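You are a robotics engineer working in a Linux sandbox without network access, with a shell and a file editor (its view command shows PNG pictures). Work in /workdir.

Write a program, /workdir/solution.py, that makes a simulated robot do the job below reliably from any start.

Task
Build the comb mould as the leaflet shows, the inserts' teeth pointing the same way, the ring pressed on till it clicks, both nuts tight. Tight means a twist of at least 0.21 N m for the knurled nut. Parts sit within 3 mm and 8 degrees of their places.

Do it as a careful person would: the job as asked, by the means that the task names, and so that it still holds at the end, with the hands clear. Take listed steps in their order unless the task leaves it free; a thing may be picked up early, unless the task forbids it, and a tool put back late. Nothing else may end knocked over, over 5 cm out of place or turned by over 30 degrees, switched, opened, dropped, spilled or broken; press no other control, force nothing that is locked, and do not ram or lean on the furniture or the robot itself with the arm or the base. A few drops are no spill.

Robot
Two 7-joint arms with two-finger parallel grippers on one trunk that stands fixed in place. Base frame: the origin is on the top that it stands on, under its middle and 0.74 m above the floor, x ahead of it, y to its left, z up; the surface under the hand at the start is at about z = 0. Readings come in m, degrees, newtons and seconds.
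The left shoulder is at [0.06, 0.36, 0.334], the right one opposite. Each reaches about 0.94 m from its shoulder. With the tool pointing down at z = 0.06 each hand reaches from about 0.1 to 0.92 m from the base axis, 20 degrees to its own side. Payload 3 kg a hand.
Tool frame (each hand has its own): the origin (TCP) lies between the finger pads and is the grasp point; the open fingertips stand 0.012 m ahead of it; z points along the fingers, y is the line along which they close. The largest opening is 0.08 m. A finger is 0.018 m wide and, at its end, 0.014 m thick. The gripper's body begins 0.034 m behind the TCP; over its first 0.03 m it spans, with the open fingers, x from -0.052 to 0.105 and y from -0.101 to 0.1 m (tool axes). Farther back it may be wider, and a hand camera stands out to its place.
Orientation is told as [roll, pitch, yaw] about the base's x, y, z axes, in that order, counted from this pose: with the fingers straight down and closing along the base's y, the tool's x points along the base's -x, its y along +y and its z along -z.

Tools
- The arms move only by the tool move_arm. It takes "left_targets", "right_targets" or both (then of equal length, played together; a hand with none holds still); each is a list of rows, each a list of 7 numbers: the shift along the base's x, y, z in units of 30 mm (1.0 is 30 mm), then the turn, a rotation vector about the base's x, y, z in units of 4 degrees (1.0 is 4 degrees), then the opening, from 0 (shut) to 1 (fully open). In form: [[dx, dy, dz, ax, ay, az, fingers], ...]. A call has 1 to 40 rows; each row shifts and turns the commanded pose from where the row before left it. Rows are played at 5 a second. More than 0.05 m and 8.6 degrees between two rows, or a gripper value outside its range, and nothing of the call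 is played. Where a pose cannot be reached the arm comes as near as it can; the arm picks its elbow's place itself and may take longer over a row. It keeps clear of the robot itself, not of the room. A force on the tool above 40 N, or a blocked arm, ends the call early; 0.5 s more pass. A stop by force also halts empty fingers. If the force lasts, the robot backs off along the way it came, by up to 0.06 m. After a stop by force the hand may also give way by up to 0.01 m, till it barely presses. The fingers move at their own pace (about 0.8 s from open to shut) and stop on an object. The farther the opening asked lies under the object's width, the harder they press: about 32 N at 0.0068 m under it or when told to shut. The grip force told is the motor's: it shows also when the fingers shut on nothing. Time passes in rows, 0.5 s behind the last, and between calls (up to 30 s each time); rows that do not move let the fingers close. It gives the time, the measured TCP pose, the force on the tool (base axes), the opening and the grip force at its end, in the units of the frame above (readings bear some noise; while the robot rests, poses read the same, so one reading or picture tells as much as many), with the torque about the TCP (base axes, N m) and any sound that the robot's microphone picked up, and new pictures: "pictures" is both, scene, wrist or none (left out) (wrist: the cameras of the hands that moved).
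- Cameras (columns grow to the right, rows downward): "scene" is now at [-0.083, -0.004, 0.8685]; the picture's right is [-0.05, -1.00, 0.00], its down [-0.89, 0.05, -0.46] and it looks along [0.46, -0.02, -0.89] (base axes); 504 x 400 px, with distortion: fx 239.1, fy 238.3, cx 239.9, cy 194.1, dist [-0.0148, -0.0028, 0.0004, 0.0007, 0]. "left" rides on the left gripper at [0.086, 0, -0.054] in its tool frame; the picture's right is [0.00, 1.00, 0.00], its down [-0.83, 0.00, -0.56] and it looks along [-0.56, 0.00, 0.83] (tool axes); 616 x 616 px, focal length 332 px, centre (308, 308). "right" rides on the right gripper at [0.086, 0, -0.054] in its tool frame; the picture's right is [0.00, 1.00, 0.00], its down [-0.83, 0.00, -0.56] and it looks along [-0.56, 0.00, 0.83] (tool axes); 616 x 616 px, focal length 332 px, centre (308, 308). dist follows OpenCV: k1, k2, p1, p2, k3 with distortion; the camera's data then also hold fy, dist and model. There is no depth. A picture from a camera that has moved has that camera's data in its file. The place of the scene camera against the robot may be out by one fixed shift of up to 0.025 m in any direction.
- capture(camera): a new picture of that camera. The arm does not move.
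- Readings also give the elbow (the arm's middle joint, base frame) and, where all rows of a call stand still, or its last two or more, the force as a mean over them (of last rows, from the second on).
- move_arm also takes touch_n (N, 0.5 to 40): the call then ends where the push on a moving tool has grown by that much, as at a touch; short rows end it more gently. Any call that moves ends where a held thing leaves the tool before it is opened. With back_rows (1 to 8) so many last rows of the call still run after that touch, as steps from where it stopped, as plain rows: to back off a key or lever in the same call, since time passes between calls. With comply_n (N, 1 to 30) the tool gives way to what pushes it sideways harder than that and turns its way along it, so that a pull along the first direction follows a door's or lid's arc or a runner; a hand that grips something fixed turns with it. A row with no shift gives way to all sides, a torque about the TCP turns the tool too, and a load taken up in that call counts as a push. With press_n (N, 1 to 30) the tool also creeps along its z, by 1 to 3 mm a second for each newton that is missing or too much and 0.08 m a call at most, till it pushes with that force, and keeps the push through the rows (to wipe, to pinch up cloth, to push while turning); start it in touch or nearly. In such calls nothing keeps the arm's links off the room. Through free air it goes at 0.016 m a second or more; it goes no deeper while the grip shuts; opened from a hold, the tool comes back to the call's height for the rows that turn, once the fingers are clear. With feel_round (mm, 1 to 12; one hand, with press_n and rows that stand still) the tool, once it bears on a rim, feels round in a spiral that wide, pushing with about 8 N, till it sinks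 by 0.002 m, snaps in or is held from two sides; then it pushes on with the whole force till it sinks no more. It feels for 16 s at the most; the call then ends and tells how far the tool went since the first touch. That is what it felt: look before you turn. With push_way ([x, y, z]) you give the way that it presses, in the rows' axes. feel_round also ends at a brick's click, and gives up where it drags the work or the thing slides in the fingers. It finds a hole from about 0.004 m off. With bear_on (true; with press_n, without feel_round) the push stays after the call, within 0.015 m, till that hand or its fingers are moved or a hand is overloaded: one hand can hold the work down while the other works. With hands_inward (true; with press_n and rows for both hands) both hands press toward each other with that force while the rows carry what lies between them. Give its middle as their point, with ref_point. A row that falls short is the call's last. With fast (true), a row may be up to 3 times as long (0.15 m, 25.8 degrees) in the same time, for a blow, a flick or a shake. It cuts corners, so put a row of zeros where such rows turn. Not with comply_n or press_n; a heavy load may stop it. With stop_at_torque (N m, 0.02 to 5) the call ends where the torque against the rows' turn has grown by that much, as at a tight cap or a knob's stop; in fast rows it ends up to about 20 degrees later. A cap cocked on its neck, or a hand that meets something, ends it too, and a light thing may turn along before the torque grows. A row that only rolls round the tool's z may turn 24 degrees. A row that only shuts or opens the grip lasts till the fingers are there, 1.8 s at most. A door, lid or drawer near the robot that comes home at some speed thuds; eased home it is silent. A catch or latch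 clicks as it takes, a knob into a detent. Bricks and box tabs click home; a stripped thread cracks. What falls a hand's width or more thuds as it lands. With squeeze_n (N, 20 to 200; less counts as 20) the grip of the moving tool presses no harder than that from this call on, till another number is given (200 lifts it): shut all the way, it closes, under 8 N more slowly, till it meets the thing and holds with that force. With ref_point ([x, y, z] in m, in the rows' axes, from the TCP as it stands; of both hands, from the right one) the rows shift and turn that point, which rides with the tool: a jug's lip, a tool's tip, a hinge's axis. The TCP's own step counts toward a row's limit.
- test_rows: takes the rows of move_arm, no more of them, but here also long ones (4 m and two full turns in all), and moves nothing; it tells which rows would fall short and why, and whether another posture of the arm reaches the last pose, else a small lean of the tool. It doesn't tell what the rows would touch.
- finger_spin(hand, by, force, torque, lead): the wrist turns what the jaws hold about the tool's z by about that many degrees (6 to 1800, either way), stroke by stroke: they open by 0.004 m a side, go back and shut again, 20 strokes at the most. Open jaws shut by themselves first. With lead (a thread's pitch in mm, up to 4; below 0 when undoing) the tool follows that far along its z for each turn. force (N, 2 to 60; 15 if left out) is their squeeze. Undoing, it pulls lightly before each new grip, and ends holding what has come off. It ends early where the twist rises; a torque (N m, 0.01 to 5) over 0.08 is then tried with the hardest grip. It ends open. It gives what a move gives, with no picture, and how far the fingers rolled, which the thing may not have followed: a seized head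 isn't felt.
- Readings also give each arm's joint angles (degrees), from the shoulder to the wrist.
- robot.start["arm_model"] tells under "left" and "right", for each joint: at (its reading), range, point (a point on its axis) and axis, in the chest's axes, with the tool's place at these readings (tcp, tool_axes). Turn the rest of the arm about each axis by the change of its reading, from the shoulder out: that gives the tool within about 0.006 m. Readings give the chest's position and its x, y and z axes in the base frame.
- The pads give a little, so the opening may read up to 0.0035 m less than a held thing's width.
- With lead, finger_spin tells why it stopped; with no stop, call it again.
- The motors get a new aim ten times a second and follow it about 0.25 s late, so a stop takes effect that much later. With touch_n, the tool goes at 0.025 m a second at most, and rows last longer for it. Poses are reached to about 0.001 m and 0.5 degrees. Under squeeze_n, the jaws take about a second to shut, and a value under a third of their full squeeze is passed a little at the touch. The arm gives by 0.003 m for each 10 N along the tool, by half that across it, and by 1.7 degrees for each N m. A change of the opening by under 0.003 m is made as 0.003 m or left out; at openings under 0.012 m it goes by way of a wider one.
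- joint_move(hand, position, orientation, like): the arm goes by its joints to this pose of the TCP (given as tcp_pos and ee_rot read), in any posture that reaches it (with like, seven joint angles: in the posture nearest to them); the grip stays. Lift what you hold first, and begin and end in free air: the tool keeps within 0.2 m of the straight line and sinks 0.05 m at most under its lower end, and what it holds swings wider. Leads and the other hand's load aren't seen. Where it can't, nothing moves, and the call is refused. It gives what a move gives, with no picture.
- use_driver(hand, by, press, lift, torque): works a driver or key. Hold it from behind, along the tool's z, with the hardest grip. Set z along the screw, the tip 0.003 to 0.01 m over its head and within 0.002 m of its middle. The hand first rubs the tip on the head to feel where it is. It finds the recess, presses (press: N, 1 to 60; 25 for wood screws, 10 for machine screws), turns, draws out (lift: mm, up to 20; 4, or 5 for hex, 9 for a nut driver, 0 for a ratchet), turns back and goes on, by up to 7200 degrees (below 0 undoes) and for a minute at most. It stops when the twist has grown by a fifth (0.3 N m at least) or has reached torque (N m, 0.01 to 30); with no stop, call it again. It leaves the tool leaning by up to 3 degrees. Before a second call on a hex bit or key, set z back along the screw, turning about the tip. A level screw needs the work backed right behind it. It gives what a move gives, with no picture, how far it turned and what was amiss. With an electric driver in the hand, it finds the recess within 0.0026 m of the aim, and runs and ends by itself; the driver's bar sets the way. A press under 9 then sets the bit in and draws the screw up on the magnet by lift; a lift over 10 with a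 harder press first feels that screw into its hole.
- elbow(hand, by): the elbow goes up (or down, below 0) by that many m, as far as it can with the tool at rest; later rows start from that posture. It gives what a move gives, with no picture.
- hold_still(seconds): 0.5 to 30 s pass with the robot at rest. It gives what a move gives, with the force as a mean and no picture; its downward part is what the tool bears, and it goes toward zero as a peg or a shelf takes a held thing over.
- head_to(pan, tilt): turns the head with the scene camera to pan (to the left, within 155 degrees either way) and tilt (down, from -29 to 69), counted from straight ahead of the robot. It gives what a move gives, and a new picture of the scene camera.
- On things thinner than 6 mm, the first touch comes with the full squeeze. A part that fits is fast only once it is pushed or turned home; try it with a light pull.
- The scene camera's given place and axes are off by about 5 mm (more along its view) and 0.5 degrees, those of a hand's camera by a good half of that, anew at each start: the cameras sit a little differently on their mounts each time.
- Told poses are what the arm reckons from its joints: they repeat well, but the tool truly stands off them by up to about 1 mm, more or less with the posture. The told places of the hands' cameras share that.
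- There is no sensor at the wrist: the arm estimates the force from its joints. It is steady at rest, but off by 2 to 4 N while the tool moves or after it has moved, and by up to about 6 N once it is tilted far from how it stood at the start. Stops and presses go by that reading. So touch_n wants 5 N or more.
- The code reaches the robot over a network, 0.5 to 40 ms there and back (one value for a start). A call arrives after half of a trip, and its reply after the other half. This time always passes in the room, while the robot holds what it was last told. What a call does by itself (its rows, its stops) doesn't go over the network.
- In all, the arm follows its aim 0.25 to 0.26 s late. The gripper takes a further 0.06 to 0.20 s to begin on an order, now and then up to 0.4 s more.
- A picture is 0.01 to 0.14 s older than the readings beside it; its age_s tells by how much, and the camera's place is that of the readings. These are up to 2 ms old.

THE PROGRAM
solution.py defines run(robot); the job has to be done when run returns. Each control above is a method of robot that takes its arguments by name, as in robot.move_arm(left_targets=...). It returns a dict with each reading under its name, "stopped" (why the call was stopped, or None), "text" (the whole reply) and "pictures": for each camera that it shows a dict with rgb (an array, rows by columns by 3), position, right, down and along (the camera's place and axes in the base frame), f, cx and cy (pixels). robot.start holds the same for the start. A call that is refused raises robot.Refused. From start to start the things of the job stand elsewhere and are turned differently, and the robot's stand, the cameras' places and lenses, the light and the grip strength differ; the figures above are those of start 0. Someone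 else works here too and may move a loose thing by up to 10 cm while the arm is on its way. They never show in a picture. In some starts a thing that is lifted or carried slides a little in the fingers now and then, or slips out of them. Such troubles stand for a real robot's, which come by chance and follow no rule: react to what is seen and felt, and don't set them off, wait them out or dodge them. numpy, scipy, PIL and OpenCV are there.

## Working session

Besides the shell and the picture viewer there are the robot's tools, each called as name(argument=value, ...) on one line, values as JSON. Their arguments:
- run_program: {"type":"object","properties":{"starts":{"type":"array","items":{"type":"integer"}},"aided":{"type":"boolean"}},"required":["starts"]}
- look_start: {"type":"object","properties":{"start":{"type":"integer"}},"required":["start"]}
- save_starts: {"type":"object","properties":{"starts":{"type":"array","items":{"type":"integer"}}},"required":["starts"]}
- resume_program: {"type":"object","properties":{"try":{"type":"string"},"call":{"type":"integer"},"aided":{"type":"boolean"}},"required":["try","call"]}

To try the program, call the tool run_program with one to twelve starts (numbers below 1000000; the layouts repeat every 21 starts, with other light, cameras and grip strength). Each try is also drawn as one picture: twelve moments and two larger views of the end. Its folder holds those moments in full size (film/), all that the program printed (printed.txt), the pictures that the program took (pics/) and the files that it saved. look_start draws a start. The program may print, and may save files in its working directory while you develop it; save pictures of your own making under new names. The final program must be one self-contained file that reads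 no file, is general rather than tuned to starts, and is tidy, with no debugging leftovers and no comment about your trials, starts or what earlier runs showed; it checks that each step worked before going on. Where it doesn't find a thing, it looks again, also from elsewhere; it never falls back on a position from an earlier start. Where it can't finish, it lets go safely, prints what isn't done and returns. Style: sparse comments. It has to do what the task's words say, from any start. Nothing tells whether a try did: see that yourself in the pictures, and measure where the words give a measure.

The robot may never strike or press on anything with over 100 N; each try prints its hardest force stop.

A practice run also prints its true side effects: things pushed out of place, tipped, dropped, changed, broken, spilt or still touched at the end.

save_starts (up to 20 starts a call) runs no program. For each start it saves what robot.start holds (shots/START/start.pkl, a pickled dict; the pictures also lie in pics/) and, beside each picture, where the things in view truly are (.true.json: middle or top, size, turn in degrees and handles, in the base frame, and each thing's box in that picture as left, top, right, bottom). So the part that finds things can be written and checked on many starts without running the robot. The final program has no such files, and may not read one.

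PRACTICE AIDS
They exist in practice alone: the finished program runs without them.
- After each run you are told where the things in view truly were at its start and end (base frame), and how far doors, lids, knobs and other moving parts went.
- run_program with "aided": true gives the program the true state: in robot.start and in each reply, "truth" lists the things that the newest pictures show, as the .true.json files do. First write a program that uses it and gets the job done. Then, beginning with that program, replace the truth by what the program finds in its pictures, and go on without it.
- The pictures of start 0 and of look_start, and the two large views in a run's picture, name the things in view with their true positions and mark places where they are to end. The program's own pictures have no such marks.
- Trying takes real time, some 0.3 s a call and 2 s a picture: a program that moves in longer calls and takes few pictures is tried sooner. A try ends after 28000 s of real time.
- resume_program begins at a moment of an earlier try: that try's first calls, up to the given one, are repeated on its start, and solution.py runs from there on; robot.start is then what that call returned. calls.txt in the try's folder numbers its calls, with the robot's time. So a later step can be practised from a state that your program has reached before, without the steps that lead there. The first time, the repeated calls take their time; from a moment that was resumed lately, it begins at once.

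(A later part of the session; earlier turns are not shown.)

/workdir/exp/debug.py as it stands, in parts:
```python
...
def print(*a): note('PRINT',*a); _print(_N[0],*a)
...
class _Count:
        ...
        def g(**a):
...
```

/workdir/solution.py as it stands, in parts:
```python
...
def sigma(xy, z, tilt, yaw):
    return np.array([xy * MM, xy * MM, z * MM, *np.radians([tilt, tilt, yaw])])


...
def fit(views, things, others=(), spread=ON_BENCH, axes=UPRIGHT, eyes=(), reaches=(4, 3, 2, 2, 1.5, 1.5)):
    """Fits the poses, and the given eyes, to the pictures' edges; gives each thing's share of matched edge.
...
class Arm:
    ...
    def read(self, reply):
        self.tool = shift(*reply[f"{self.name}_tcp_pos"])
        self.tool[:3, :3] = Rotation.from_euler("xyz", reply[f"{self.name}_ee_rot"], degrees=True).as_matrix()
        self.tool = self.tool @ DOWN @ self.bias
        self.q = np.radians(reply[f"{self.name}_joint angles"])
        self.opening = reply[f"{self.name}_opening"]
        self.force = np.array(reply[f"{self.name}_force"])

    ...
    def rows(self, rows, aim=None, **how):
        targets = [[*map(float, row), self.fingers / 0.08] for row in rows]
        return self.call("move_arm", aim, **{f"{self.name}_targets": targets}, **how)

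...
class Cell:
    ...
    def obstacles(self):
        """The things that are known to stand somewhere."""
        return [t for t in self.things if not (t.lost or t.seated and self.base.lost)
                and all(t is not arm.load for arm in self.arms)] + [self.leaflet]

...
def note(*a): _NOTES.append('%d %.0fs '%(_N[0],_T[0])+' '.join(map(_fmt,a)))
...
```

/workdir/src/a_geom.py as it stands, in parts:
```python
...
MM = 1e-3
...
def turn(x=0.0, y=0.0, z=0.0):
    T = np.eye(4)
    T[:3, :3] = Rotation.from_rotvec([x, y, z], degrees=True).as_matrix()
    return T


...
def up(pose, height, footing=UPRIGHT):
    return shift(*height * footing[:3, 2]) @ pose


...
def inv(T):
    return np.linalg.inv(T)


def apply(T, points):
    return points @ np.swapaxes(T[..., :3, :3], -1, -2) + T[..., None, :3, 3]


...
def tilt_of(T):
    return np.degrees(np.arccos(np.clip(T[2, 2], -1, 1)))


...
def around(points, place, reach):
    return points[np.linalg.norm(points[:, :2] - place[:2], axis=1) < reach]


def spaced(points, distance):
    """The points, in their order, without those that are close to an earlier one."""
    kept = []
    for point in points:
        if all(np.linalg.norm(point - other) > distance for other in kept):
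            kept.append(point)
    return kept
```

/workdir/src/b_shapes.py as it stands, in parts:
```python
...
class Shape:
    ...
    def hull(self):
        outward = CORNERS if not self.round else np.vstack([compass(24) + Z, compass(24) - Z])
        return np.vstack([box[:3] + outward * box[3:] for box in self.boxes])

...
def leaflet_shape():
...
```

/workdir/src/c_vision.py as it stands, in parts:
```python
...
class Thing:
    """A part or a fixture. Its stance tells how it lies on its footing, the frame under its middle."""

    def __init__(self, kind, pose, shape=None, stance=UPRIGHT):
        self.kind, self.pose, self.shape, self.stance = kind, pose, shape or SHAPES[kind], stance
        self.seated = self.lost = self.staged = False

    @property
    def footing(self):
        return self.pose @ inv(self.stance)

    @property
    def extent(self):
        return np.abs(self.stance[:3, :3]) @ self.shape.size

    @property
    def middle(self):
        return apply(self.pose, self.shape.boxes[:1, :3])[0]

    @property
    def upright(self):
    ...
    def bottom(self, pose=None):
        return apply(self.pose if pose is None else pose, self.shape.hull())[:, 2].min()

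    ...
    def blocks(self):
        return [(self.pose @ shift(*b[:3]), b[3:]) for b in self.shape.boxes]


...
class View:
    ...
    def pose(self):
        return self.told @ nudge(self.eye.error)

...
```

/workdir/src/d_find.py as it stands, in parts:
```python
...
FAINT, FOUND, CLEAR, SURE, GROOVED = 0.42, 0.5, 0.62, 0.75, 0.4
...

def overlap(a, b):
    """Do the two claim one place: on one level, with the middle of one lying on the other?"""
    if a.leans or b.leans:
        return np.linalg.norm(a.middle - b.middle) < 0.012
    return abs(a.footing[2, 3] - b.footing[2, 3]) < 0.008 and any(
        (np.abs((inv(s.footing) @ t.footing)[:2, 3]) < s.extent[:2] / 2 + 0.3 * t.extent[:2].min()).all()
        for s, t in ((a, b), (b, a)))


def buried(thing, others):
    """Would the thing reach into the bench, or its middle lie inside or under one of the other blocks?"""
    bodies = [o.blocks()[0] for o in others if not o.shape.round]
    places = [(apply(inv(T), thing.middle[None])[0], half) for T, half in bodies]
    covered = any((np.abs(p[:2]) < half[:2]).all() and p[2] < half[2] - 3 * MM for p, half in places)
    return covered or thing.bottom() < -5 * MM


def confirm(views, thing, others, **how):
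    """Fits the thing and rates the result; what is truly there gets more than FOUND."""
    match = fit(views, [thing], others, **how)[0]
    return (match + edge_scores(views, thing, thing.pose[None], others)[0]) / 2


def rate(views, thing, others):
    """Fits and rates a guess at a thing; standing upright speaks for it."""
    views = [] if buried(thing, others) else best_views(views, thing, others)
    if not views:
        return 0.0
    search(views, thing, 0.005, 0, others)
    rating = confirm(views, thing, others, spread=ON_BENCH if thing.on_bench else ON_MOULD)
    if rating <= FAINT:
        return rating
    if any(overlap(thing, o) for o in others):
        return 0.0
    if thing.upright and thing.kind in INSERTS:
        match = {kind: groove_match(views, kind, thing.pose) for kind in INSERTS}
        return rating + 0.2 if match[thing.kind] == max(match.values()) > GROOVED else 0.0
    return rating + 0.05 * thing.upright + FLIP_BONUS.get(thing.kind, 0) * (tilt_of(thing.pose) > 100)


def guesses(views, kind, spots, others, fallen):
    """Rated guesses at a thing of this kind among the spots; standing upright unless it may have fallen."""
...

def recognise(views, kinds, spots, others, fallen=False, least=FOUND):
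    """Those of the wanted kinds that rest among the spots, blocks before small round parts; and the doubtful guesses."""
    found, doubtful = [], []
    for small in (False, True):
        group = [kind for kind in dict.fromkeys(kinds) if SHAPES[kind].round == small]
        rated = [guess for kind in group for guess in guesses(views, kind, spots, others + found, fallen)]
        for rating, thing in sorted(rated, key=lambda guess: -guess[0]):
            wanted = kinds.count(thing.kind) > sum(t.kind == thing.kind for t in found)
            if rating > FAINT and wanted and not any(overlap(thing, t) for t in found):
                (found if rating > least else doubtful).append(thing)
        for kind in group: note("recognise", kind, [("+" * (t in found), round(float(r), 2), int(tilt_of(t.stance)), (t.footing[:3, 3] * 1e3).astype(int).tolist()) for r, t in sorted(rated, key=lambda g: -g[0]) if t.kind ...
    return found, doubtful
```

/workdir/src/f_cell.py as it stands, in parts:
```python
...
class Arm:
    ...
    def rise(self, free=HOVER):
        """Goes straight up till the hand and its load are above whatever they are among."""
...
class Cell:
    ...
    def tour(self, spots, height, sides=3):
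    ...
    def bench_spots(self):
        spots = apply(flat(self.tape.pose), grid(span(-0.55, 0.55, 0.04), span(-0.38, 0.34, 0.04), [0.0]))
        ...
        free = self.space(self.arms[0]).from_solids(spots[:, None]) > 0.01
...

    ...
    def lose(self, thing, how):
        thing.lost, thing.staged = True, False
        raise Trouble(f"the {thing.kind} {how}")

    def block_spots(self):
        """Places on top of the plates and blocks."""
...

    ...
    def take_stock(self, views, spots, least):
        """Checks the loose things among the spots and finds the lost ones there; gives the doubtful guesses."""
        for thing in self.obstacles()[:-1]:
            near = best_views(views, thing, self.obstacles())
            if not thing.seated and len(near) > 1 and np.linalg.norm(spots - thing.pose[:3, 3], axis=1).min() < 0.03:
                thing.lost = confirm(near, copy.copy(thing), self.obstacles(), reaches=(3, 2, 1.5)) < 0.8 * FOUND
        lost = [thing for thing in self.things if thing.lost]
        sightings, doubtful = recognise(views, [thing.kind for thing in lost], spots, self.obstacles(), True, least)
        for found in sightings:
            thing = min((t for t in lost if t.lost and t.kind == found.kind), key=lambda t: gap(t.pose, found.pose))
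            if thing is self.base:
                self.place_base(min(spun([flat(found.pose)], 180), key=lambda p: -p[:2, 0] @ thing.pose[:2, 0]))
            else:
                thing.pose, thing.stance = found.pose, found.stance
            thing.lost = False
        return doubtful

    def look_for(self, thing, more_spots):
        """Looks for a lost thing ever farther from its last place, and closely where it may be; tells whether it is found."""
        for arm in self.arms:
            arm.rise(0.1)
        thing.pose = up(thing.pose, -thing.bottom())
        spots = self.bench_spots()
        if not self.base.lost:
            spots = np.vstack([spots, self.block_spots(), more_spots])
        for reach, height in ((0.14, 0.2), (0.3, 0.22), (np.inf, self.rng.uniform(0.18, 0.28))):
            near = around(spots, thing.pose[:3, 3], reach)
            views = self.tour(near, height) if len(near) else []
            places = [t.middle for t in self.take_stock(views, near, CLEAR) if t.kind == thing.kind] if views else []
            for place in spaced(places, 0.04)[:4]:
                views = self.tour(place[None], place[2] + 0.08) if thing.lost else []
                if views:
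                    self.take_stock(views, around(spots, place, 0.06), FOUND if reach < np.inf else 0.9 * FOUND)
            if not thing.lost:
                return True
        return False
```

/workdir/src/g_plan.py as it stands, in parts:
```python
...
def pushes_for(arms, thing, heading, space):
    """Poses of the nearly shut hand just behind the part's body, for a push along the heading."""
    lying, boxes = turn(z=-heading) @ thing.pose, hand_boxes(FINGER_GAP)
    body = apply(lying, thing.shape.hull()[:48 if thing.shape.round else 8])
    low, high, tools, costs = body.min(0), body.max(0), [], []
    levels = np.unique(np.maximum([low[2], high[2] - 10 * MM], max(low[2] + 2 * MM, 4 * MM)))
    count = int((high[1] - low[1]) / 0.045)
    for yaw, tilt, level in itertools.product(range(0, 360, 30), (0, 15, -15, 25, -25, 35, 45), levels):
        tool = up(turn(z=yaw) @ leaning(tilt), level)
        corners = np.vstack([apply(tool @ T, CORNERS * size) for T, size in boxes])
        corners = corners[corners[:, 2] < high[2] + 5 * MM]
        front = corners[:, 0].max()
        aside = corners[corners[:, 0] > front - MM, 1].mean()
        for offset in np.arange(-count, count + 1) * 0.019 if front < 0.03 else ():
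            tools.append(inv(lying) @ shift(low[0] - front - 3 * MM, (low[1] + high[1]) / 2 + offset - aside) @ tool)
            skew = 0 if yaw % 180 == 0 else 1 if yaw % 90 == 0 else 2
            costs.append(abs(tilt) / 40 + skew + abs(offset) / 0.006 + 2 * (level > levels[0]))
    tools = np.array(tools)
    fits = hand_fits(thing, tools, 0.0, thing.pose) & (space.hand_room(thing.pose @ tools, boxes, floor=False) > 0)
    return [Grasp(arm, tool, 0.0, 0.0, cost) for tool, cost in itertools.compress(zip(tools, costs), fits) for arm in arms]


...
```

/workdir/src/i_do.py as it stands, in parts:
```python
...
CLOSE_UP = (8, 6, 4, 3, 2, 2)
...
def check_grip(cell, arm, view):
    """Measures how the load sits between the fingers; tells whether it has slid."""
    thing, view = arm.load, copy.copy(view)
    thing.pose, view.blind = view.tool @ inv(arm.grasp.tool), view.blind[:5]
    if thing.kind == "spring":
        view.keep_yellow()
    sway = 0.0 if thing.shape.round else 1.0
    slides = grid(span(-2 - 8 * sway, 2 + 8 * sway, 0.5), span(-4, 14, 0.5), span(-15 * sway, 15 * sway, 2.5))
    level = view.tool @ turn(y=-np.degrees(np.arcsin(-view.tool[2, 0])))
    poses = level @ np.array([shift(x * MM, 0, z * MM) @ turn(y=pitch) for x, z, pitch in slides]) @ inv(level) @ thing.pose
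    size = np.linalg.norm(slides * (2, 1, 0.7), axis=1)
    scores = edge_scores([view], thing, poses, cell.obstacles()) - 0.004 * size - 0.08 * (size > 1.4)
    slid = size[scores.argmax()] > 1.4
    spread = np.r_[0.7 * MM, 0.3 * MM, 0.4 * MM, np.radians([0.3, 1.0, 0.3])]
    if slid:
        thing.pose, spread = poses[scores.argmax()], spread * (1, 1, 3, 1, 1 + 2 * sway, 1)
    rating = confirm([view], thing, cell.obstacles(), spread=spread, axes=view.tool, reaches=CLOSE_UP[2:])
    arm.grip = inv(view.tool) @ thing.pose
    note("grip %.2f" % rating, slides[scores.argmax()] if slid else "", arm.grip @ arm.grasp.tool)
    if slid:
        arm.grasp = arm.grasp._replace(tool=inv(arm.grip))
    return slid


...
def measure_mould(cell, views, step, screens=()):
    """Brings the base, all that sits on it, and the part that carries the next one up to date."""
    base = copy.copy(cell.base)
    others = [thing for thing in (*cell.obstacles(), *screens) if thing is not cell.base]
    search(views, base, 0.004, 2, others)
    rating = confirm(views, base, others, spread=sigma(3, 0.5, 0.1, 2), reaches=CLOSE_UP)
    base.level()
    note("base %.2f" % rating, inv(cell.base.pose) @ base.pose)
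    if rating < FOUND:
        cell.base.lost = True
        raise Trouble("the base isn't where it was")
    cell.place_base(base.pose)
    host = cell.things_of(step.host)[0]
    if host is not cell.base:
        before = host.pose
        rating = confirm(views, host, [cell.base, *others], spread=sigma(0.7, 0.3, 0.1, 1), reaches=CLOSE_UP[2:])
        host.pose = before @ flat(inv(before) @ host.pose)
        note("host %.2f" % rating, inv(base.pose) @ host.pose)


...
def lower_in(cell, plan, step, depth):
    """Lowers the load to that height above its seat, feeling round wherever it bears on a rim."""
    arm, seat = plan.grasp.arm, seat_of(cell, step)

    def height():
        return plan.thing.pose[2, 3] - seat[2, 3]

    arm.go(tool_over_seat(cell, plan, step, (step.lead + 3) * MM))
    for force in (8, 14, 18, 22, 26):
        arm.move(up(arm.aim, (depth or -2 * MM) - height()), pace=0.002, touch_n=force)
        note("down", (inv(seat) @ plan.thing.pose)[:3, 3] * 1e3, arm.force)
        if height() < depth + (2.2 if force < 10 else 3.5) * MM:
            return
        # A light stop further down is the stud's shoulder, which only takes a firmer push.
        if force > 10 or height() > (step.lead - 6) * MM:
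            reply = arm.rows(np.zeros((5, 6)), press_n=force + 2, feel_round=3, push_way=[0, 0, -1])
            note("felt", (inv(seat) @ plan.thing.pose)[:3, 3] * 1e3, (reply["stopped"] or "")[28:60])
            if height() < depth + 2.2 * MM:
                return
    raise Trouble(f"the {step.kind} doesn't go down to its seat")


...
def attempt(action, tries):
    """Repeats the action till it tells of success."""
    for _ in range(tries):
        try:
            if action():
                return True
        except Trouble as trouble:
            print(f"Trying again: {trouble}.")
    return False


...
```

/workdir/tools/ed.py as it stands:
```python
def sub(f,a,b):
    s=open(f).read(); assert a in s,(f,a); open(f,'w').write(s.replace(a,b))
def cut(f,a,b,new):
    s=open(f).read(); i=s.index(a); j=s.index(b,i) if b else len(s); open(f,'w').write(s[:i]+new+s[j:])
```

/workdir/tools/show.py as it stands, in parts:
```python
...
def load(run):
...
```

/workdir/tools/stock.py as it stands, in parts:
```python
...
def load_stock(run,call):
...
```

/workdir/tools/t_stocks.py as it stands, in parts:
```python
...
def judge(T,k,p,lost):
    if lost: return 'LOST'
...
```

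resume_program(try="052_start55", call=1205, aided=true)

```text
start 55: the program ran to its end; ended at 4496 s after 756 calls; force stops 0; side effects: none; picture: runs/054_start55/film.png
truly, at the start (base frame, m): mould base middle [0.37, -0.068, 0.049], turned 48.0 degrees; ejector plate middle [0.353, -0.254, 0.024], turned -30.0 degrees; spacer block middle [0.09, 0.064, 0.016], turned -155.0 degrees; return spring middle [0.516, -0.066, 0.011], turned 154.0 degrees; spacer block middle [0.118, -0.178, 0.016], turned -123.0 degrees; cavity plate middle [0.328, 0.259, 0.008], turned 55.0 degrees; brass comb insert middle [0.124, 0.128, 0.007], turned 144.0 degrees; copper comb insert middle [0.287, 0.055, 0.007], turned -164.0 degrees; guide bush middle [0.425, -0.188, 0.007], turned 177.0 degrees; guide bush middle [0.48, -0.144, 0.007], turned 19.0 degrees; top plate middle [0.649, -0.274, 0.01], turned 140.0 degrees; sprue bush middle [0.647, -0.179, 0.012], turned 130.0 degrees; locating ring middle [0.486, -0.363, 0.006], turned 88.0 degrees; knurled nut middle [0.648, -0.404, 0.008], turned -29.0 degrees; knurled nut middle [0.517, -0.299, 0.008], turned 63.0 degrees; leaflet middle [0.6, 0.055, 0.133], turned -43.0 degrees
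truly, at the end (base frame, m): mould base middle [0.37, -0.068, 0.049], turned 48.0 degrees; ejector plate middle [0.37, -0.068, 0.04], turned 48.0 degrees; spacer block middle [0.326, -0.117, 0.032], turned 48.0 degrees; spacer block middle [0.414, -0.018, 0.032], turned 48.0 degrees; cavity plate middle [0.37, -0.068, 0.056], turned -132.0 degrees; guide bush middle [0.326, -0.117, 0.071], turned 104.0 degrees; top plate middle [0.37, -0.069, 0.074], turned -132.0 degrees; sprue bush middle [0.482, -0.111, 0.01], turned -87.0 degrees; locating ring middle [0.497, -0.151, 0.006], turned 19.0 degrees; knurled nut middle [0.414, -0.019, 0.092], turned 16.0 degrees; knurled nut middle [0.495, -0.153, 0.025], turned -38.0 degrees
1247 Trying again: the nut isn't where it was.
1385 Trying again: the nut or something near it was in the fingers' way.
1415 Trying again: the nut isn't where it was.
1429 Trying again: the nut is where no hand can get at it.
1447 Trying again: the nut is where no hand can get at it.
1466 Trying again: the nut isn't where it was.
1493 Trying again: the nut isn't where it was.
1628 Trying again: the nut is where no hand can get at it.
1649 Trying again: the nut isn't where it was.
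1678 Trying again: the nut isn't where it was.
1718 Trying again: the nut isn't where it was.
1747 Trying again: the nut isn't where it was.
1771 Trying again: the nut isn't where it was.
1798 Trying again: the nut isn't where it was.
1818 Trying again: the nut isn't where it was.
1850 Trying again: the nut isn't where it was.
1878 Trying again: the nut is where no hand can get at it.
1905 Trying again: the nut isn't where it was.
1961 Trying again: the nut is where no hand can get at it.
1962 Not done: nut.
done ['sta', 'nut'] ['nut']
real s 3609
```

```bash
cd /workdir/runs; for r in 053_start60 054_start55; do echo $r; grep -vE "DEVIATES|checkpoint|spun|base |host " $r/notes.txt | cut -c1-200 | head -34; done
```

```text
053_start60
751 1286s recognise sprue [('', 0.49, 63, [584, 147, 0]), ('', 0.46, 63, [561, 64, 13]), ('', 0.4, 129, [609, 126, 0])]
757 1326s recognise sprue [('+', 0.66, 63, [585, 147, 0]), ('', 0.66, 63, [584, 147, 0]), ('', 0.56, 63, [585, 147, 0])]
757 1326s FOUND sprue stance 63 lean 0 [ 43.6 120.9   0.2]
757 1326s SEAT False (44.6 110.1 -67.9|-49.9 48.5 81.4)
757 1326s == sprue fetch left 4.2 24
761 1351s see sprue 0.51 [584.5 137.2   4.6]
764 1355s held 20.9 22
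770 1371s put down -0.524 [ 490.3 -105.1    0. ]
785 1398s recognise sprue [('+', 0.77, 0, [490, -105, 0]), ('', 0.57, 180, [490, -106, 0]), ('', 0.47, 129, [489, -108, 0])]
785 1398s FOUND sprue stance 0 lean 0 [ -30.2 -139.2    0.3]
785 1398s SEAT False (-29.2 -139.5 -72.7|0.0 -0.0 0.8)
785 1398s == sprue direct right 3.6 0
801 1446s see sprue 0.74 [ 491.  -106.    -0.5]
804 1450s held 20.6 22
810 1456s grip 0.65  (-0.0 -0.1 0.1|-0.1 -0.3 -0.0)
812 1459s down [0.4 0.3 0.1] [-0.6 -2.3  4.2]
822 1468s seen 0.82
822 1468s SEAT True (0.1 0.6 -0.1|0.4 -0.8 149.7)
823 1471s PRINT The mould is built.
054_start55
1219 2258s recognise nut [('+', 0.83, 180, [212, -13, 0]), ('', 0.62, 0, [212, -13, 0]), ('', 0.58, 0, [411, -19, 72])]
1219 2258s FOUND nut stance 180 lean 0 [  63.5 -153.8   -0.3]
1219 2258s == nut fetch right 16.6 -32
1226 2297s see nut 0.57 [212.2 -12.8  16. ]
1229 2302s held 28.9 29.6
1236 2319s put down 11.7 [ 493.1 -158.3   14.8]
1239 2322s == nut fetch right 3.8 25
1247 2332s see nut 0.39 [ 495.6 -147.6   15.5]
1247 2332s PRINT Trying again: the nut isn't where it was.
1261 2351s recognise nut [('', 0.38, 0, [500, -145, 0]), ('', 0.36, 89, [425, -61, 71]), ('', 0.35, 180, [503, -150, 0])]
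1294 2416s recognise nut [('', 0.4, 89, [360, -28, 26]), ('', 0.38, 89, [602, -38, 19]), ('', 0.35, 0, [499, -147, 0])]
1376 2549s recognise nut [('+', 0.67, 0, [413, -18, 73]), ('', 0.38, 89, [693, -140, 0]), ('', 0.38, 0, [59, 275, 0])]
1376 2549s FOUND nut stance 0 lean 1 [-66.9   0.3  73.1]
1376 2549s == nut clear right 3.7
1383 2586s see nut 0.72 [414.7 -19.2  73.4]
1385 2589s PRINT Trying again: the nut or something near it was in the fingers' way.
1400 2613s recognise nut [('', 0.47, 89, [324, -83, 18]), ('', 0.46, 89, [367, -20, 25]), ('', 0.43, 89, [364, -17, 25])]
1406 2652s recognise nut [('+', 0.66, 89, [336, -67, 70]), ('', 0.65, 89, [336, -48, 10]), ('', 0.6, 89, [339, -64, 72])]
1406 2652s FOUND nut stance 90 lean 6 [ 21.2 -24.8  70.3]
1406 2652s == shove nut [  40.9 -123.4   -0. ] True
1415 2694s see nut 0.33 [324.1 -68.3  85.6]
1415 2694s PRINT Trying again: the nut isn't where it was.
1429 2715s recognise nut [('+', 0.64, 89, [341, -61, 6]), ('', 0.63, 89, [341, -61, 6]), ('', 0.53, 89, [327, -73, 6])]
1429 2715s FOUND nut stance 90 lean 19 [ 14.1 -25.2   6.3]
1429 2715s PRINT Trying again: the nut is where no hand can get at it.
1441 2760s recognise nut [('', 0.57, 0, [413, -18, 73]), ('', 0.53, 89, [421, -2, 9]), ('', 0.45, 89, [430, -2, 15])]
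1447 2795s recognise nut [('+', 0.61, 89, [356, -35, 26]), ('', 0.57, 89, [419, -66, 25]), ('', 0.56, 89, [359, -31, 37])]
1447 2795s FOUND nut stance 90 lean 1 [-16.  -30.9  25.9]
1447 2795s PRINT Trying again: the nut is where no hand can get at it.
1459 2845s recognise nut [('+', 0.68, 0, [413, -18, 72]), ('', 0.51, 89, [376, -28, 26]), ('', 0.49, 89, [342, -44, 24])]
1459 2845s FOUND nut stance 0 lean 1 [-66.2   0.3  72.2]
1459 2845s == nut clear right 7.6
1466 2886s see nut 0.39 [413.  -18.4  72.5]
1466 2886s PRINT Trying again: the nut isn't where it was.
```

```bash
cd /workdir/tools; cat > /tmp/e.py <<'E'
from ed import *
sub('../src/c_vision.py','''    @property
    def upright(self):''','''    @property
    def body(self):
        return apply(self.pose, self.shape.hull()[:48 if self.shape.round else 8])

    @property
    def upright(self):''')
cut('../src/d_find.py','def buried(','def confirm(','''def buried(thing, others):
    """Would the thing's body reach into the bench, or well into or under one of the other blocks?"""
    points = np.vstack([thing.middle - 4 * MM * Z, thing.body])
    for T, half in (o.blocks()[0] for o in others if not o.shape.round):
        x, y, z = apply(inv(T), points).T
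        if (np.column_stack([abs(x), abs(y), z * np.sign(T[2, 2])]) < half - np.array([3, 3, 7.5]) * MM).all(1).any():
            return True
    return thing.bottom() < -5 * MM


''')
sub('../src/d_find.py','''    if any(overlap(thing, o) for o in others):
        return 0.0''','''    if buried(thing, others) or any(overlap(thing, o) for o in others):
        return 0.0''')
sub('../src/g_plan.py','body = apply(lying, thing.shape.hull()[:48 if thing.shape.round else 8])','body = apply(turn(z=-heading), thing.body)')
E
PYTHONPATH=. python /tmp/e.py; cat t_stocks.py; ls ../runs/054*/stock* | wc -l; ls ../runs/0[45]*/stock* | wc -l
cat > t_tmp.py <<'E'
from stock import *
import glob
for f in sorted(glob.glob('/workdir/runs/0[45]*/stock_*.pkl')):
    run=f.split('/')[-2]; call=int(f[-8:-4]); d=pickle.load(open(f,'rb'))
    O=[]
    for k,p,st,se in d['others']:
        t=Thing(k,p,leaflet_shape() if k=='leaflet' else None,st); O.append(t)
    T={}
    for tr in d.get('truth',[]):
        for t in (tr['things'] if isinstance(tr,dict) else tr or []):
            if t['name'] in KIND: T[(KIND[t['name']],tuple(t['centre']))]=t
    for k,p,st,lost in d['after']:
        if lost: continue
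        t=Thing(k,p,stance=st); mid=apply(p,np.array([[0,0,t.shape.size[2]/2]]))[0]
        err=min([np.linalg.norm(mid-np.array(c)) for (kk,c) in T if kk==k] or [9])
        b=buried(t,O)
        if b or err>.008: print(run,call,k,'BURIED' if b else 'free','err %.0f'%(err*1e3),round(tilt_of(p)),(mid*1e3).round())
E
python t_tmp.py
```

```text
from stock import *
def judge(T,k,p,lost):
    if lost: return 'LOST'
    t=Thing(k,p); m=apply(p,t.shape.size[None]*Z/2)[0]
    C=[(np.linalg.norm(np.array(x['centre'])-m),x) for (kk,_),x in T.items() if kk==k]
    if not C: return 'NOTRUTH'
    e,x=min(C,key=lambda c:c[0]); dt=abs(x['tilt']-tilt_of(p))
    if k in('spacer','spring','bush'): dt=min(dt,abs(180-x['tilt']-tilt_of(p)))
    return 'ok' if e<.006 and dt<12 else 'WRONG %.0fmm tilt %d true %d'%(e*1e3,tilt_of(p),x['tilt'])
if __name__=='__main__':
  redo=sys.argv[1]=='redo'; n=0
  files=sorted(glob.glob('/workdir/runs/04[12]*/stock_*.pkl')) if len(sys.argv)<3 or ':' not in sys.argv[2] else [glob.glob('/workdir/runs/%s*/stock_%04d.pkl'%(a.split(':')[0],int(a.split(':')[1])))[0] for a in sys.argv[2:]]
  for f in files:
    run,call=f.split('/')[-2],int(f[-8:-4]); d,V,O,T=load_stock(run,call)
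    k,p,st,lost=d['after'][0]
    if len(sys.argv)>2 and ':' not in sys.argv[2] and k not in sys.argv[2].split(','): continue
    old=judge(T,k,p,lost); new=''
    if redo:
        F=recognise(V,[k],d["spots"],O,fallen=True)[0]; new=judge(T,k,F[0].pose,False) if F else 'LOST'
    n+=1
    if old!='ok' or new not in('','ok'): print('%s:%d'%(run,call),k,old,'->',new,[(x['centre'],x['tilt']) for (kk,_),x in T.items() if kk==k][:2] if old=='LOST' else '',flush=True)
  print(n)
40
287
041_start51 157 spacer BURIED err 18 90 [655. 171.  36.]
041_start62 157 ejector BURIED err 38 152 [ 488. -118.   -0.]
042_start50 341 ejector free err 38 59 [476. -21.  34.]
042_start61 122 spacer free err 9000 0 [ 334. -185.   16.]
042_start61 941 bush free err 9000 0 [ 534. -107.    7.]
042_start61 1458 nut free err 61 87 [527.  56.  52.]
048_start49 735 top free err 9000 180 [459. -23.  10.]
048_start49 762 top free err 9000 180 [456. -29.  10.]
052_start51 439 cavity free err 9000 180 [704. 124.   8.]
052_start60 605 top free err 9000 180 [543. -82.  10.]
052_start60 722 sprue BURIED err 131 72 [622.  21.  15.]
054_start55 1376 nut free err 11 1 [414. -18.  81.]
054_start55 1406 nut BURIED err 91 96 [338. -68.  85.]
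054_start55 1429 nut BURIED err 112 109 [338. -58.  21.]
054_start55 1447 nut free err 79 91 [357. -35.  41.]
054_start55 1459 nut free err 12 1 [413. -19.  81.]
054_start55 1485 nut free err 158 92 [ 303. -128.   64.]
054_start55 1628 nut BURIED err 152 108 [ 308. -121.   53.]
054_start55 1640 nut free err 12 1 [413. -19.  80.]
054_start55 1671 nut free err 41 36 [425.  14.  71.]
054_start55 1701 nut free err 49 38 [366. -17.  85.]
054_start55 1741 nut free err 85 112 [453.  -1.  18.]
054_start55 1764 nut BURIED err 41 54 [381. -14.  69.]
054_start55 1790 nut free err 76 74 [412.  30.  33.]
054_start55 1809 nut free err 11 1 [413. -19.  81.]
054_start55 1841 nut free err 89 134 [345.  26.  59.]
054_start55 1878 nut BURIED err 75 113 [396. -79.  51.]
054_start55 1896 nut free err 162 127 [ 279. -109.   87.]
```

```bash
cd /workdir/tools; cat > /tmp/e.py <<'E'
from ed import *
sub('../src/d_find.py','''    if a.leans or b.leans:
        return np.linalg.norm(a.middle - b.middle) < 0.012
''','''    if a.leans or b.leans or a.kind == b.kind:
        return np.linalg.norm(a.middle - b.middle) < 0.014 or a.on_bench and b.on_bench and lie_together(a, b)
''') if 0 else None
cut('../src/d_find.py','def overlap(','def buried(','''def overlap(a, b):
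    """Do the two claim one place: on one level, with the middle of one lying on the other?"""
    apart = np.linalg.norm(a.middle - b.middle)
    if a.leans or b.leans:
        return apart < 0.012
    return a.kind == b.kind and apart < 0.014 or abs(a.footing[2, 3] - b.footing[2, 3]) < 0.008 and any(
        (np.abs((inv(s.footing) @ t.footing)[:2, 3]) < s.extent[:2] / 2 + 0.3 * t.extent[:2].min()).all()
        for s, t in ((a, b), (b, a)))


''')
sub('../src/d_find.py','''fallen=False, least=FOUND):
    """Those of the wanted kinds that rest among the spots, blocks before small round parts; and the doubtful guesses."""
''','''fallen=False, least=(FOUND, FOUND)):
    """Those of the wanted kinds that rest among the spots, blocks before small round parts; and the doubtful guesses.

    Least is the rating that a thing needs on the bench, and elsewhere, where other things' edges can pass for it.
    """
''')
sub('../src/d_find.py','(found if rating > least else doubtful)','(found if rating > least[not thing.on_bench] else doubtful)')
sub('../src/c_vision.py','''        self.seated = self.lost = self.staged = False
''','''        self.seated = self.lost = self.staged = False
        self.losses = 0
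''')
sub('../src/f_cell.py','''        thing.lost, thing.staged = True, False
''','''        thing.lost, thing.staged, thing.losses = True, False, thing.losses + 1
''')
cut('../src/f_cell.py','    def look_for(',None,'''    def look_for(self, thing, more_spots):
        """Looks for a lost thing ever farther from its last place, and closely where it may be; tells if it is found.

        For a thing that is lost again and again the search begins wider, in case a false find keeps drawing it.
        """
        for arm in self.arms:
            arm.rise(0.1)
        thing.pose = up(thing.pose, -thing.bottom())
        spots = self.bench_spots()
        if not self.base.lost:
            spots = np.vstack([spots, self.block_spots(), more_spots])
        rounds = [(0.14, 0.2, (FOUND, SURE)), (0.3, 0.22, (FOUND, SURE)),
                  (np.inf, self.rng.uniform(0.18, 0.28), (0.9 * FOUND, FOUND))]
        for reach, height, least in rounds[max(thing.losses - 1, 0) % 3:]:
            near = around(spots, thing.pose[:3, 3], reach)
            doubtful = self.take_stock(self.tour(near, height), near, (CLEAR, CLEAR)) if len(near) else []
            for place in spaced([guess.middle for guess in doubtful if guess.kind == thing.kind], 0.04)[:4]:
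                if thing.lost:
                    self.take_stock(self.tour(place[None], place[2] + 0.08), around(spots, place, 0.06), least)
            if not thing.lost:
                return True
        return False
''')
sub('../src/f_cell.py','''gives the doubtful guesses."""
''','''gives the doubtful guesses."""
        if not (views and len(spots)):
            return []
''')
E
PYTHONPATH=. python /tmp/e.py; cat > t_tmp.py <<'E'
from stock import *
from t_stocks import judge
import glob
for a in sys.argv[1:]:
    run,call=a.split(':'); d,V,O,T=load_stock(run,int(call)); k=d['after'][0][0]; t0=time.time()
    R=sorted(guesses(V,k,d['spots'],O,True),key=lambda g:-g[0])
    print(a,k,[(round(float(r),2),judge(T,k,t.pose,False),'B' if t.on_bench else '',(t.middle*1e3).round().tolist()) for r,t in R[:2]],round(time.time()-t0),flush=True)
E
python -c "import dev"; (OMP_NUM_THREADS=1 python t_tmp.py 052_start60:722 041_start51:157 041_start62:157 042_start50:341 042_start57:482 042_start57:887 042_start45:302 042_start46:273 042_start54:285 042_start63:415 > /tmp/p1.txt 2>&1 & sleep 2; OMP_NUM_THREADS=1 python t_tmp.py 052_start55:1219 052_start55:1252 052_start55:704 054_start55:1376 054_start55:1406 054_start55:1429 054_start55:1447 054_start55:1485 054_start55:1671 054_start55:1741 052_start51:760 > /tmp/p2.txt 2>&1; wait); cat /tmp/p1.txt /tmp/p2.txt | cut -c1-260
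```

```text
052_start60:722 sprue [(0.58, 'WRONG 140mm tilt 179 true 63', '', [618.0, 12.0, 24.0]), (0.49, 'ok', 'B', [585.0, 150.0, 11.0])] 93
041_start51:157 spacer [(0.31, 'WRONG 89mm tilt 0 true 0', 'B', [607.0, 229.0, 16.0]), (0.31, 'WRONG 55mm tilt 90 true 0', 'B', [677.0, 220.0, 12.0])] 22
041_start62:157 ejector [(0.77, 'ok', '', [490.0, -109.0, 16.0]), (0.77, 'ok', '', [490.0, -109.0, 16.0])] 23
042_start50:341 ejector [(0.71, 'ok', '', [474.0, -37.0, 24.0]), (0.71, 'ok', '', [474.0, -37.0, 24.0])] 71
042_start57:482 cavity [(0.79, 'ok', '', [447.0, 213.0, 86.0]), (0.79, 'ok', '', [447.0, 213.0, 86.0])] 31
042_start57:887 sprue [(0.52, 'ok', 'B', [389.0, 194.0, 11.0]), (0.52, 'ok', 'B', [389.0, 194.0, 11.0])] 105
042_start45:302 spring [(0.78, 'ok', '', [487.0, 38.0, 37.0]), (0.4, 'WRONG 106mm tilt 90 true 0', 'B', [390.0, 7.0, 8.0])] 18
042_start46:273 spring [(0.78, 'ok', '', [634.0, -127.0, 27.0]), (0.37, 'WRONG 152mm tilt 0 true 0', 'B', [572.0, 10.0, 11.0])] 11
042_start54:285 ejector [(0.72, 'ok', '', [380.0, 113.0, 16.0]), (0.35, 'WRONG 8mm tilt 0 true 26', '', [380.0, 110.0, 21.0])] 35
042_start63:415 cavity [(0.69, 'ok', '', [601.0, 90.0, 28.0]), (0.69, 'ok', '', [601.0, 90.0, 28.0])] 28
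052_start55:1219 nut [(0.77, 'ok', 'B', [228.0, -30.0, 5.0]), (0.61, 'WRONG 1mm tilt 0 true 180', 'B', [228.0, -31.0, 10.0])] 53
052_start55:1252 nut [(0.72, 'ok', 'B', [227.0, -30.0, 5.0]), (0.63, 'ok', 'B', [227.0, -30.0, 4.0])] 82
052_start55:704 sprue [(0.77, 'ok', 'B', [471.0, -48.0, 8.0]), (0.59, 'WRONG 3mm tilt 0 true 180', 'B', [470.0, -50.0, 15.0])] 108
054_start55:1376 nut [(0.38, 'WRONG 11mm tilt 90 true 77', 'B', [492.0, -157.0, 14.0]), (0.38, 'WRONG 468mm tilt 0 true 0', 'B', [60.0, 276.0, 10.0])] 93
054_start55:1406 nut [(0.43, 'WRONG 91mm tilt 90 true 0', '', [341.0, -72.0, 99.0]), (0.37, 'WRONG 115mm tilt 88 true 0', '', [325.0, -70.0, 40.0])] 20
054_start55:1429 nut [(0.48, 'WRONG 103mm tilt 108 true 0', '', [333.0, -52.0, 35.0]), (0.45, 'WRONG 100mm tilt 87 true 0', '', [335.0, -55.0, 41.0])] 70
054_start55:1447 nut [(0.62, 'WRONG 79mm tilt 90 true 0', '', [355.0, -34.0, 41.0]), (0.58, 'WRONG 87mm tilt 117 true 0', '', [439.0, 42.0, 36.0])] 17
054_start55:1485 nut [(0.6, 'WRONG 155mm tilt 93 true 0', '', [310.0, -130.0, 52.0]), (0.53, 'WRONG 181mm tilt 90 true 77', 'B', [316.0, -153.0, 15.0])] 17
054_start55:1671 nut [(0.63, 'WRONG 40mm tilt 144 true 0', '', [397.0, 13.0, 109.0]), (0.59, 'WRONG 38mm tilt 148 true 0', '', [398.0, 10.0, 108.0])] 17
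054_start55:1741 nut [(0.5, 'WRONG 40mm tilt 89 true 0', '', [374.0, -28.0, 100.0]), (0.48, 'WRONG 60mm tilt 85 true 0', '', [357.0, -32.0, 76.0])] 13
Traceback (most recent call last):
  File "/workdir/tools/t_tmp.py", line 5, in <module>
    run,call=a.split(':'); d,V,O,T=load_stock(run,int(call)); k=d['after'][0][0]; t0=time.time()
                                   ~~~~~~~~~~^^^^^^^^^^^^^^^
  File "/workdir/tools/stock.py", line 3, in load_stock
    d=pickle.load(open(glob.glob('/workdir/runs/%s*/stock_%04d.pkl'%(run,call))[0],'rb')); V=[]
                       ~~~~~~~~~~~~~~~~~~~~~~~~~~~~~~~~~~~~~~~~~~~~~~~~~~~~~~~~^^^
IndexError: list index out of range
```

```bash
cd /workdir/tools; cp -r ../src /tmp/src_v7; cat > /tmp/e.py <<'E'
from ed import *
sub('../src/i_do.py','''    rating = confirm([view], thing, cell.obstacles(), spread=spread, axes=view.tool, reaches=CLOSE_UP[2:])
''','''    fit([view], [thing], cell.obstacles(), spread=spread, axes=view.tool, reaches=CLOSE_UP[2:])
''')
sub('../src/i_do.py','note("grip %.2f" % rating, ','note("grip", ')
sub('../src/i_do.py','''        rating = confirm(views, host, [cell.base, *others], spread=sigma(0.7, 0.3, 0.1, 1), reaches=CLOSE_UP[2:])
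''','''        fit(views, [host], [cell.base, *others], spread=sigma(0.7, 0.3, 0.1, 1), reaches=CLOSE_UP[2:])
''')
sub('../src/i_do.py','note("host %.2f" % rating, ','note("host", ')
sub('../src/i_do.py','reply = arm.rows(np.zeros((5, 6)), press_n','arm.rows(np.zeros((5, 6)), press_n')
sub('../src/i_do.py',''', (reply["stopped"] or "")[28:60])''',')')
sub('../src/i_do.py','''        except Trouble as trouble:
            print(f"Trying again''','''        except (Trouble, ValueError) as trouble:
            print(f"Trying again''')
E
PYTHONPATH=. python /tmp/e.py; cat > final.py <<'E'
import glob,re
src=''.join(open(f).read() for f in sorted(glob.glob('/workdir/src/*.py')))
src=''.join(l for l in src.splitlines(True) if not re.match(r'\s*(for kind in group: )?(note|checkpoint)\(',l))
open('/workdir/solution.py','w').write(src); print(src.count('\n'),'lines')
E
python final.py; cd ..; python -c "import solution"; grep -nE "note\(|checkpoint|pickle|open\(" solution.py; python -m pyflakes solution.py 2>&1 | head; awk 'length>120{print FILENAME":"NR": "length": "$0}' solution.py; grep -n "#" solution.py | grep -v -- "-----"
```

```text
2111 lines
python3.13: No module named pyflakes
solution.py:901: 123:                                   + [beads((x - 0.01, y + s, 0.01), (x - 0.12, y + s, 0.03), 0.07) for s in (-0.04, 0.04)])
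solution.py:913: 121:         """The first joint's angles, kept the farther from its limits the more the robot's own choice of elbow strays."""
solution.py:1091: 122: PARTS = ["base", "ejector", "cavity", "brass", "copper", "top", "sprue", "ring"] + 2 * ["spacer", "spring", "bush", "nut"]
solution.py:1550: 123:     return [Grasp(arm, tool, 0.0, 0.0, cost) for tool, cost in itertools.compress(zip(tools, costs), fits) for arm in arms]
solution.py:1606: 129:         costs = np.where((room > 1.4 * MM) & (heights <= self.most_drop), 0.005 / np.maximum(room, MM) + heights / 0.006, np.inf)
solution.py:1754: 129:     apart = {t: min(box_distance((thing.pose @ T)[None], half, thing_beads(t)[:, :3]).min() for T, half in body) for t in others}
solution.py:1776: 123:     aside, valid = arm.chain.solve(np.array([shift(*d) @ pose for d in apply(turn(z=yaw_of(pose)), np.array(offsets))]), q)
solution.py:1787: 124:     return len(outline(view, thing, others)[0]) > 30 and edge_scores([view], thing, thing.pose[None], others)[0] < FOUND / 2
solution.py:1858: 124:     poses = level @ np.array([shift(x * MM, 0, z * MM) @ turn(y=pitch) for x, z, pitch in slides]) @ inv(level) @ thing.pose
566:            # Glare shifts all edges of a thing towards their dark side; that shift is solved for and dropped.
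585:# Upside down, these parts show all the edges that they show upright, and a pocket or a hub too.
874:# Convex solids as rows (outward normal, offset): jamb, wall, sash and sill by the bench; the leaflet on its stand.
1434:# How high over a part's foot the fingertips take it, in mm.
1439:# The tool's pose in the part's frame when shut, how far to the side of that the open hand comes down,
1440:# and the stance in which the part is set down again.
1646:# In mm: the seat along its host and over the bench, the way from first contact down to it, the most it may slide alone.
1662:# The part's pose as it is taken, its turn on its seat, and how far above the seat the hand lets go.
1664:# Whether a grasp will reach the part afterwards, the hand's pose, and the part's way.
1761:# How far above its seat a part that has to be made fast comes to rest.
1956:        # A light stop further down is the stud's shoulder, which only takes a firmer push.
2025:    # Weak fingers slip on the knurl before they reach the higher twist; the lower one then has to be met.
```

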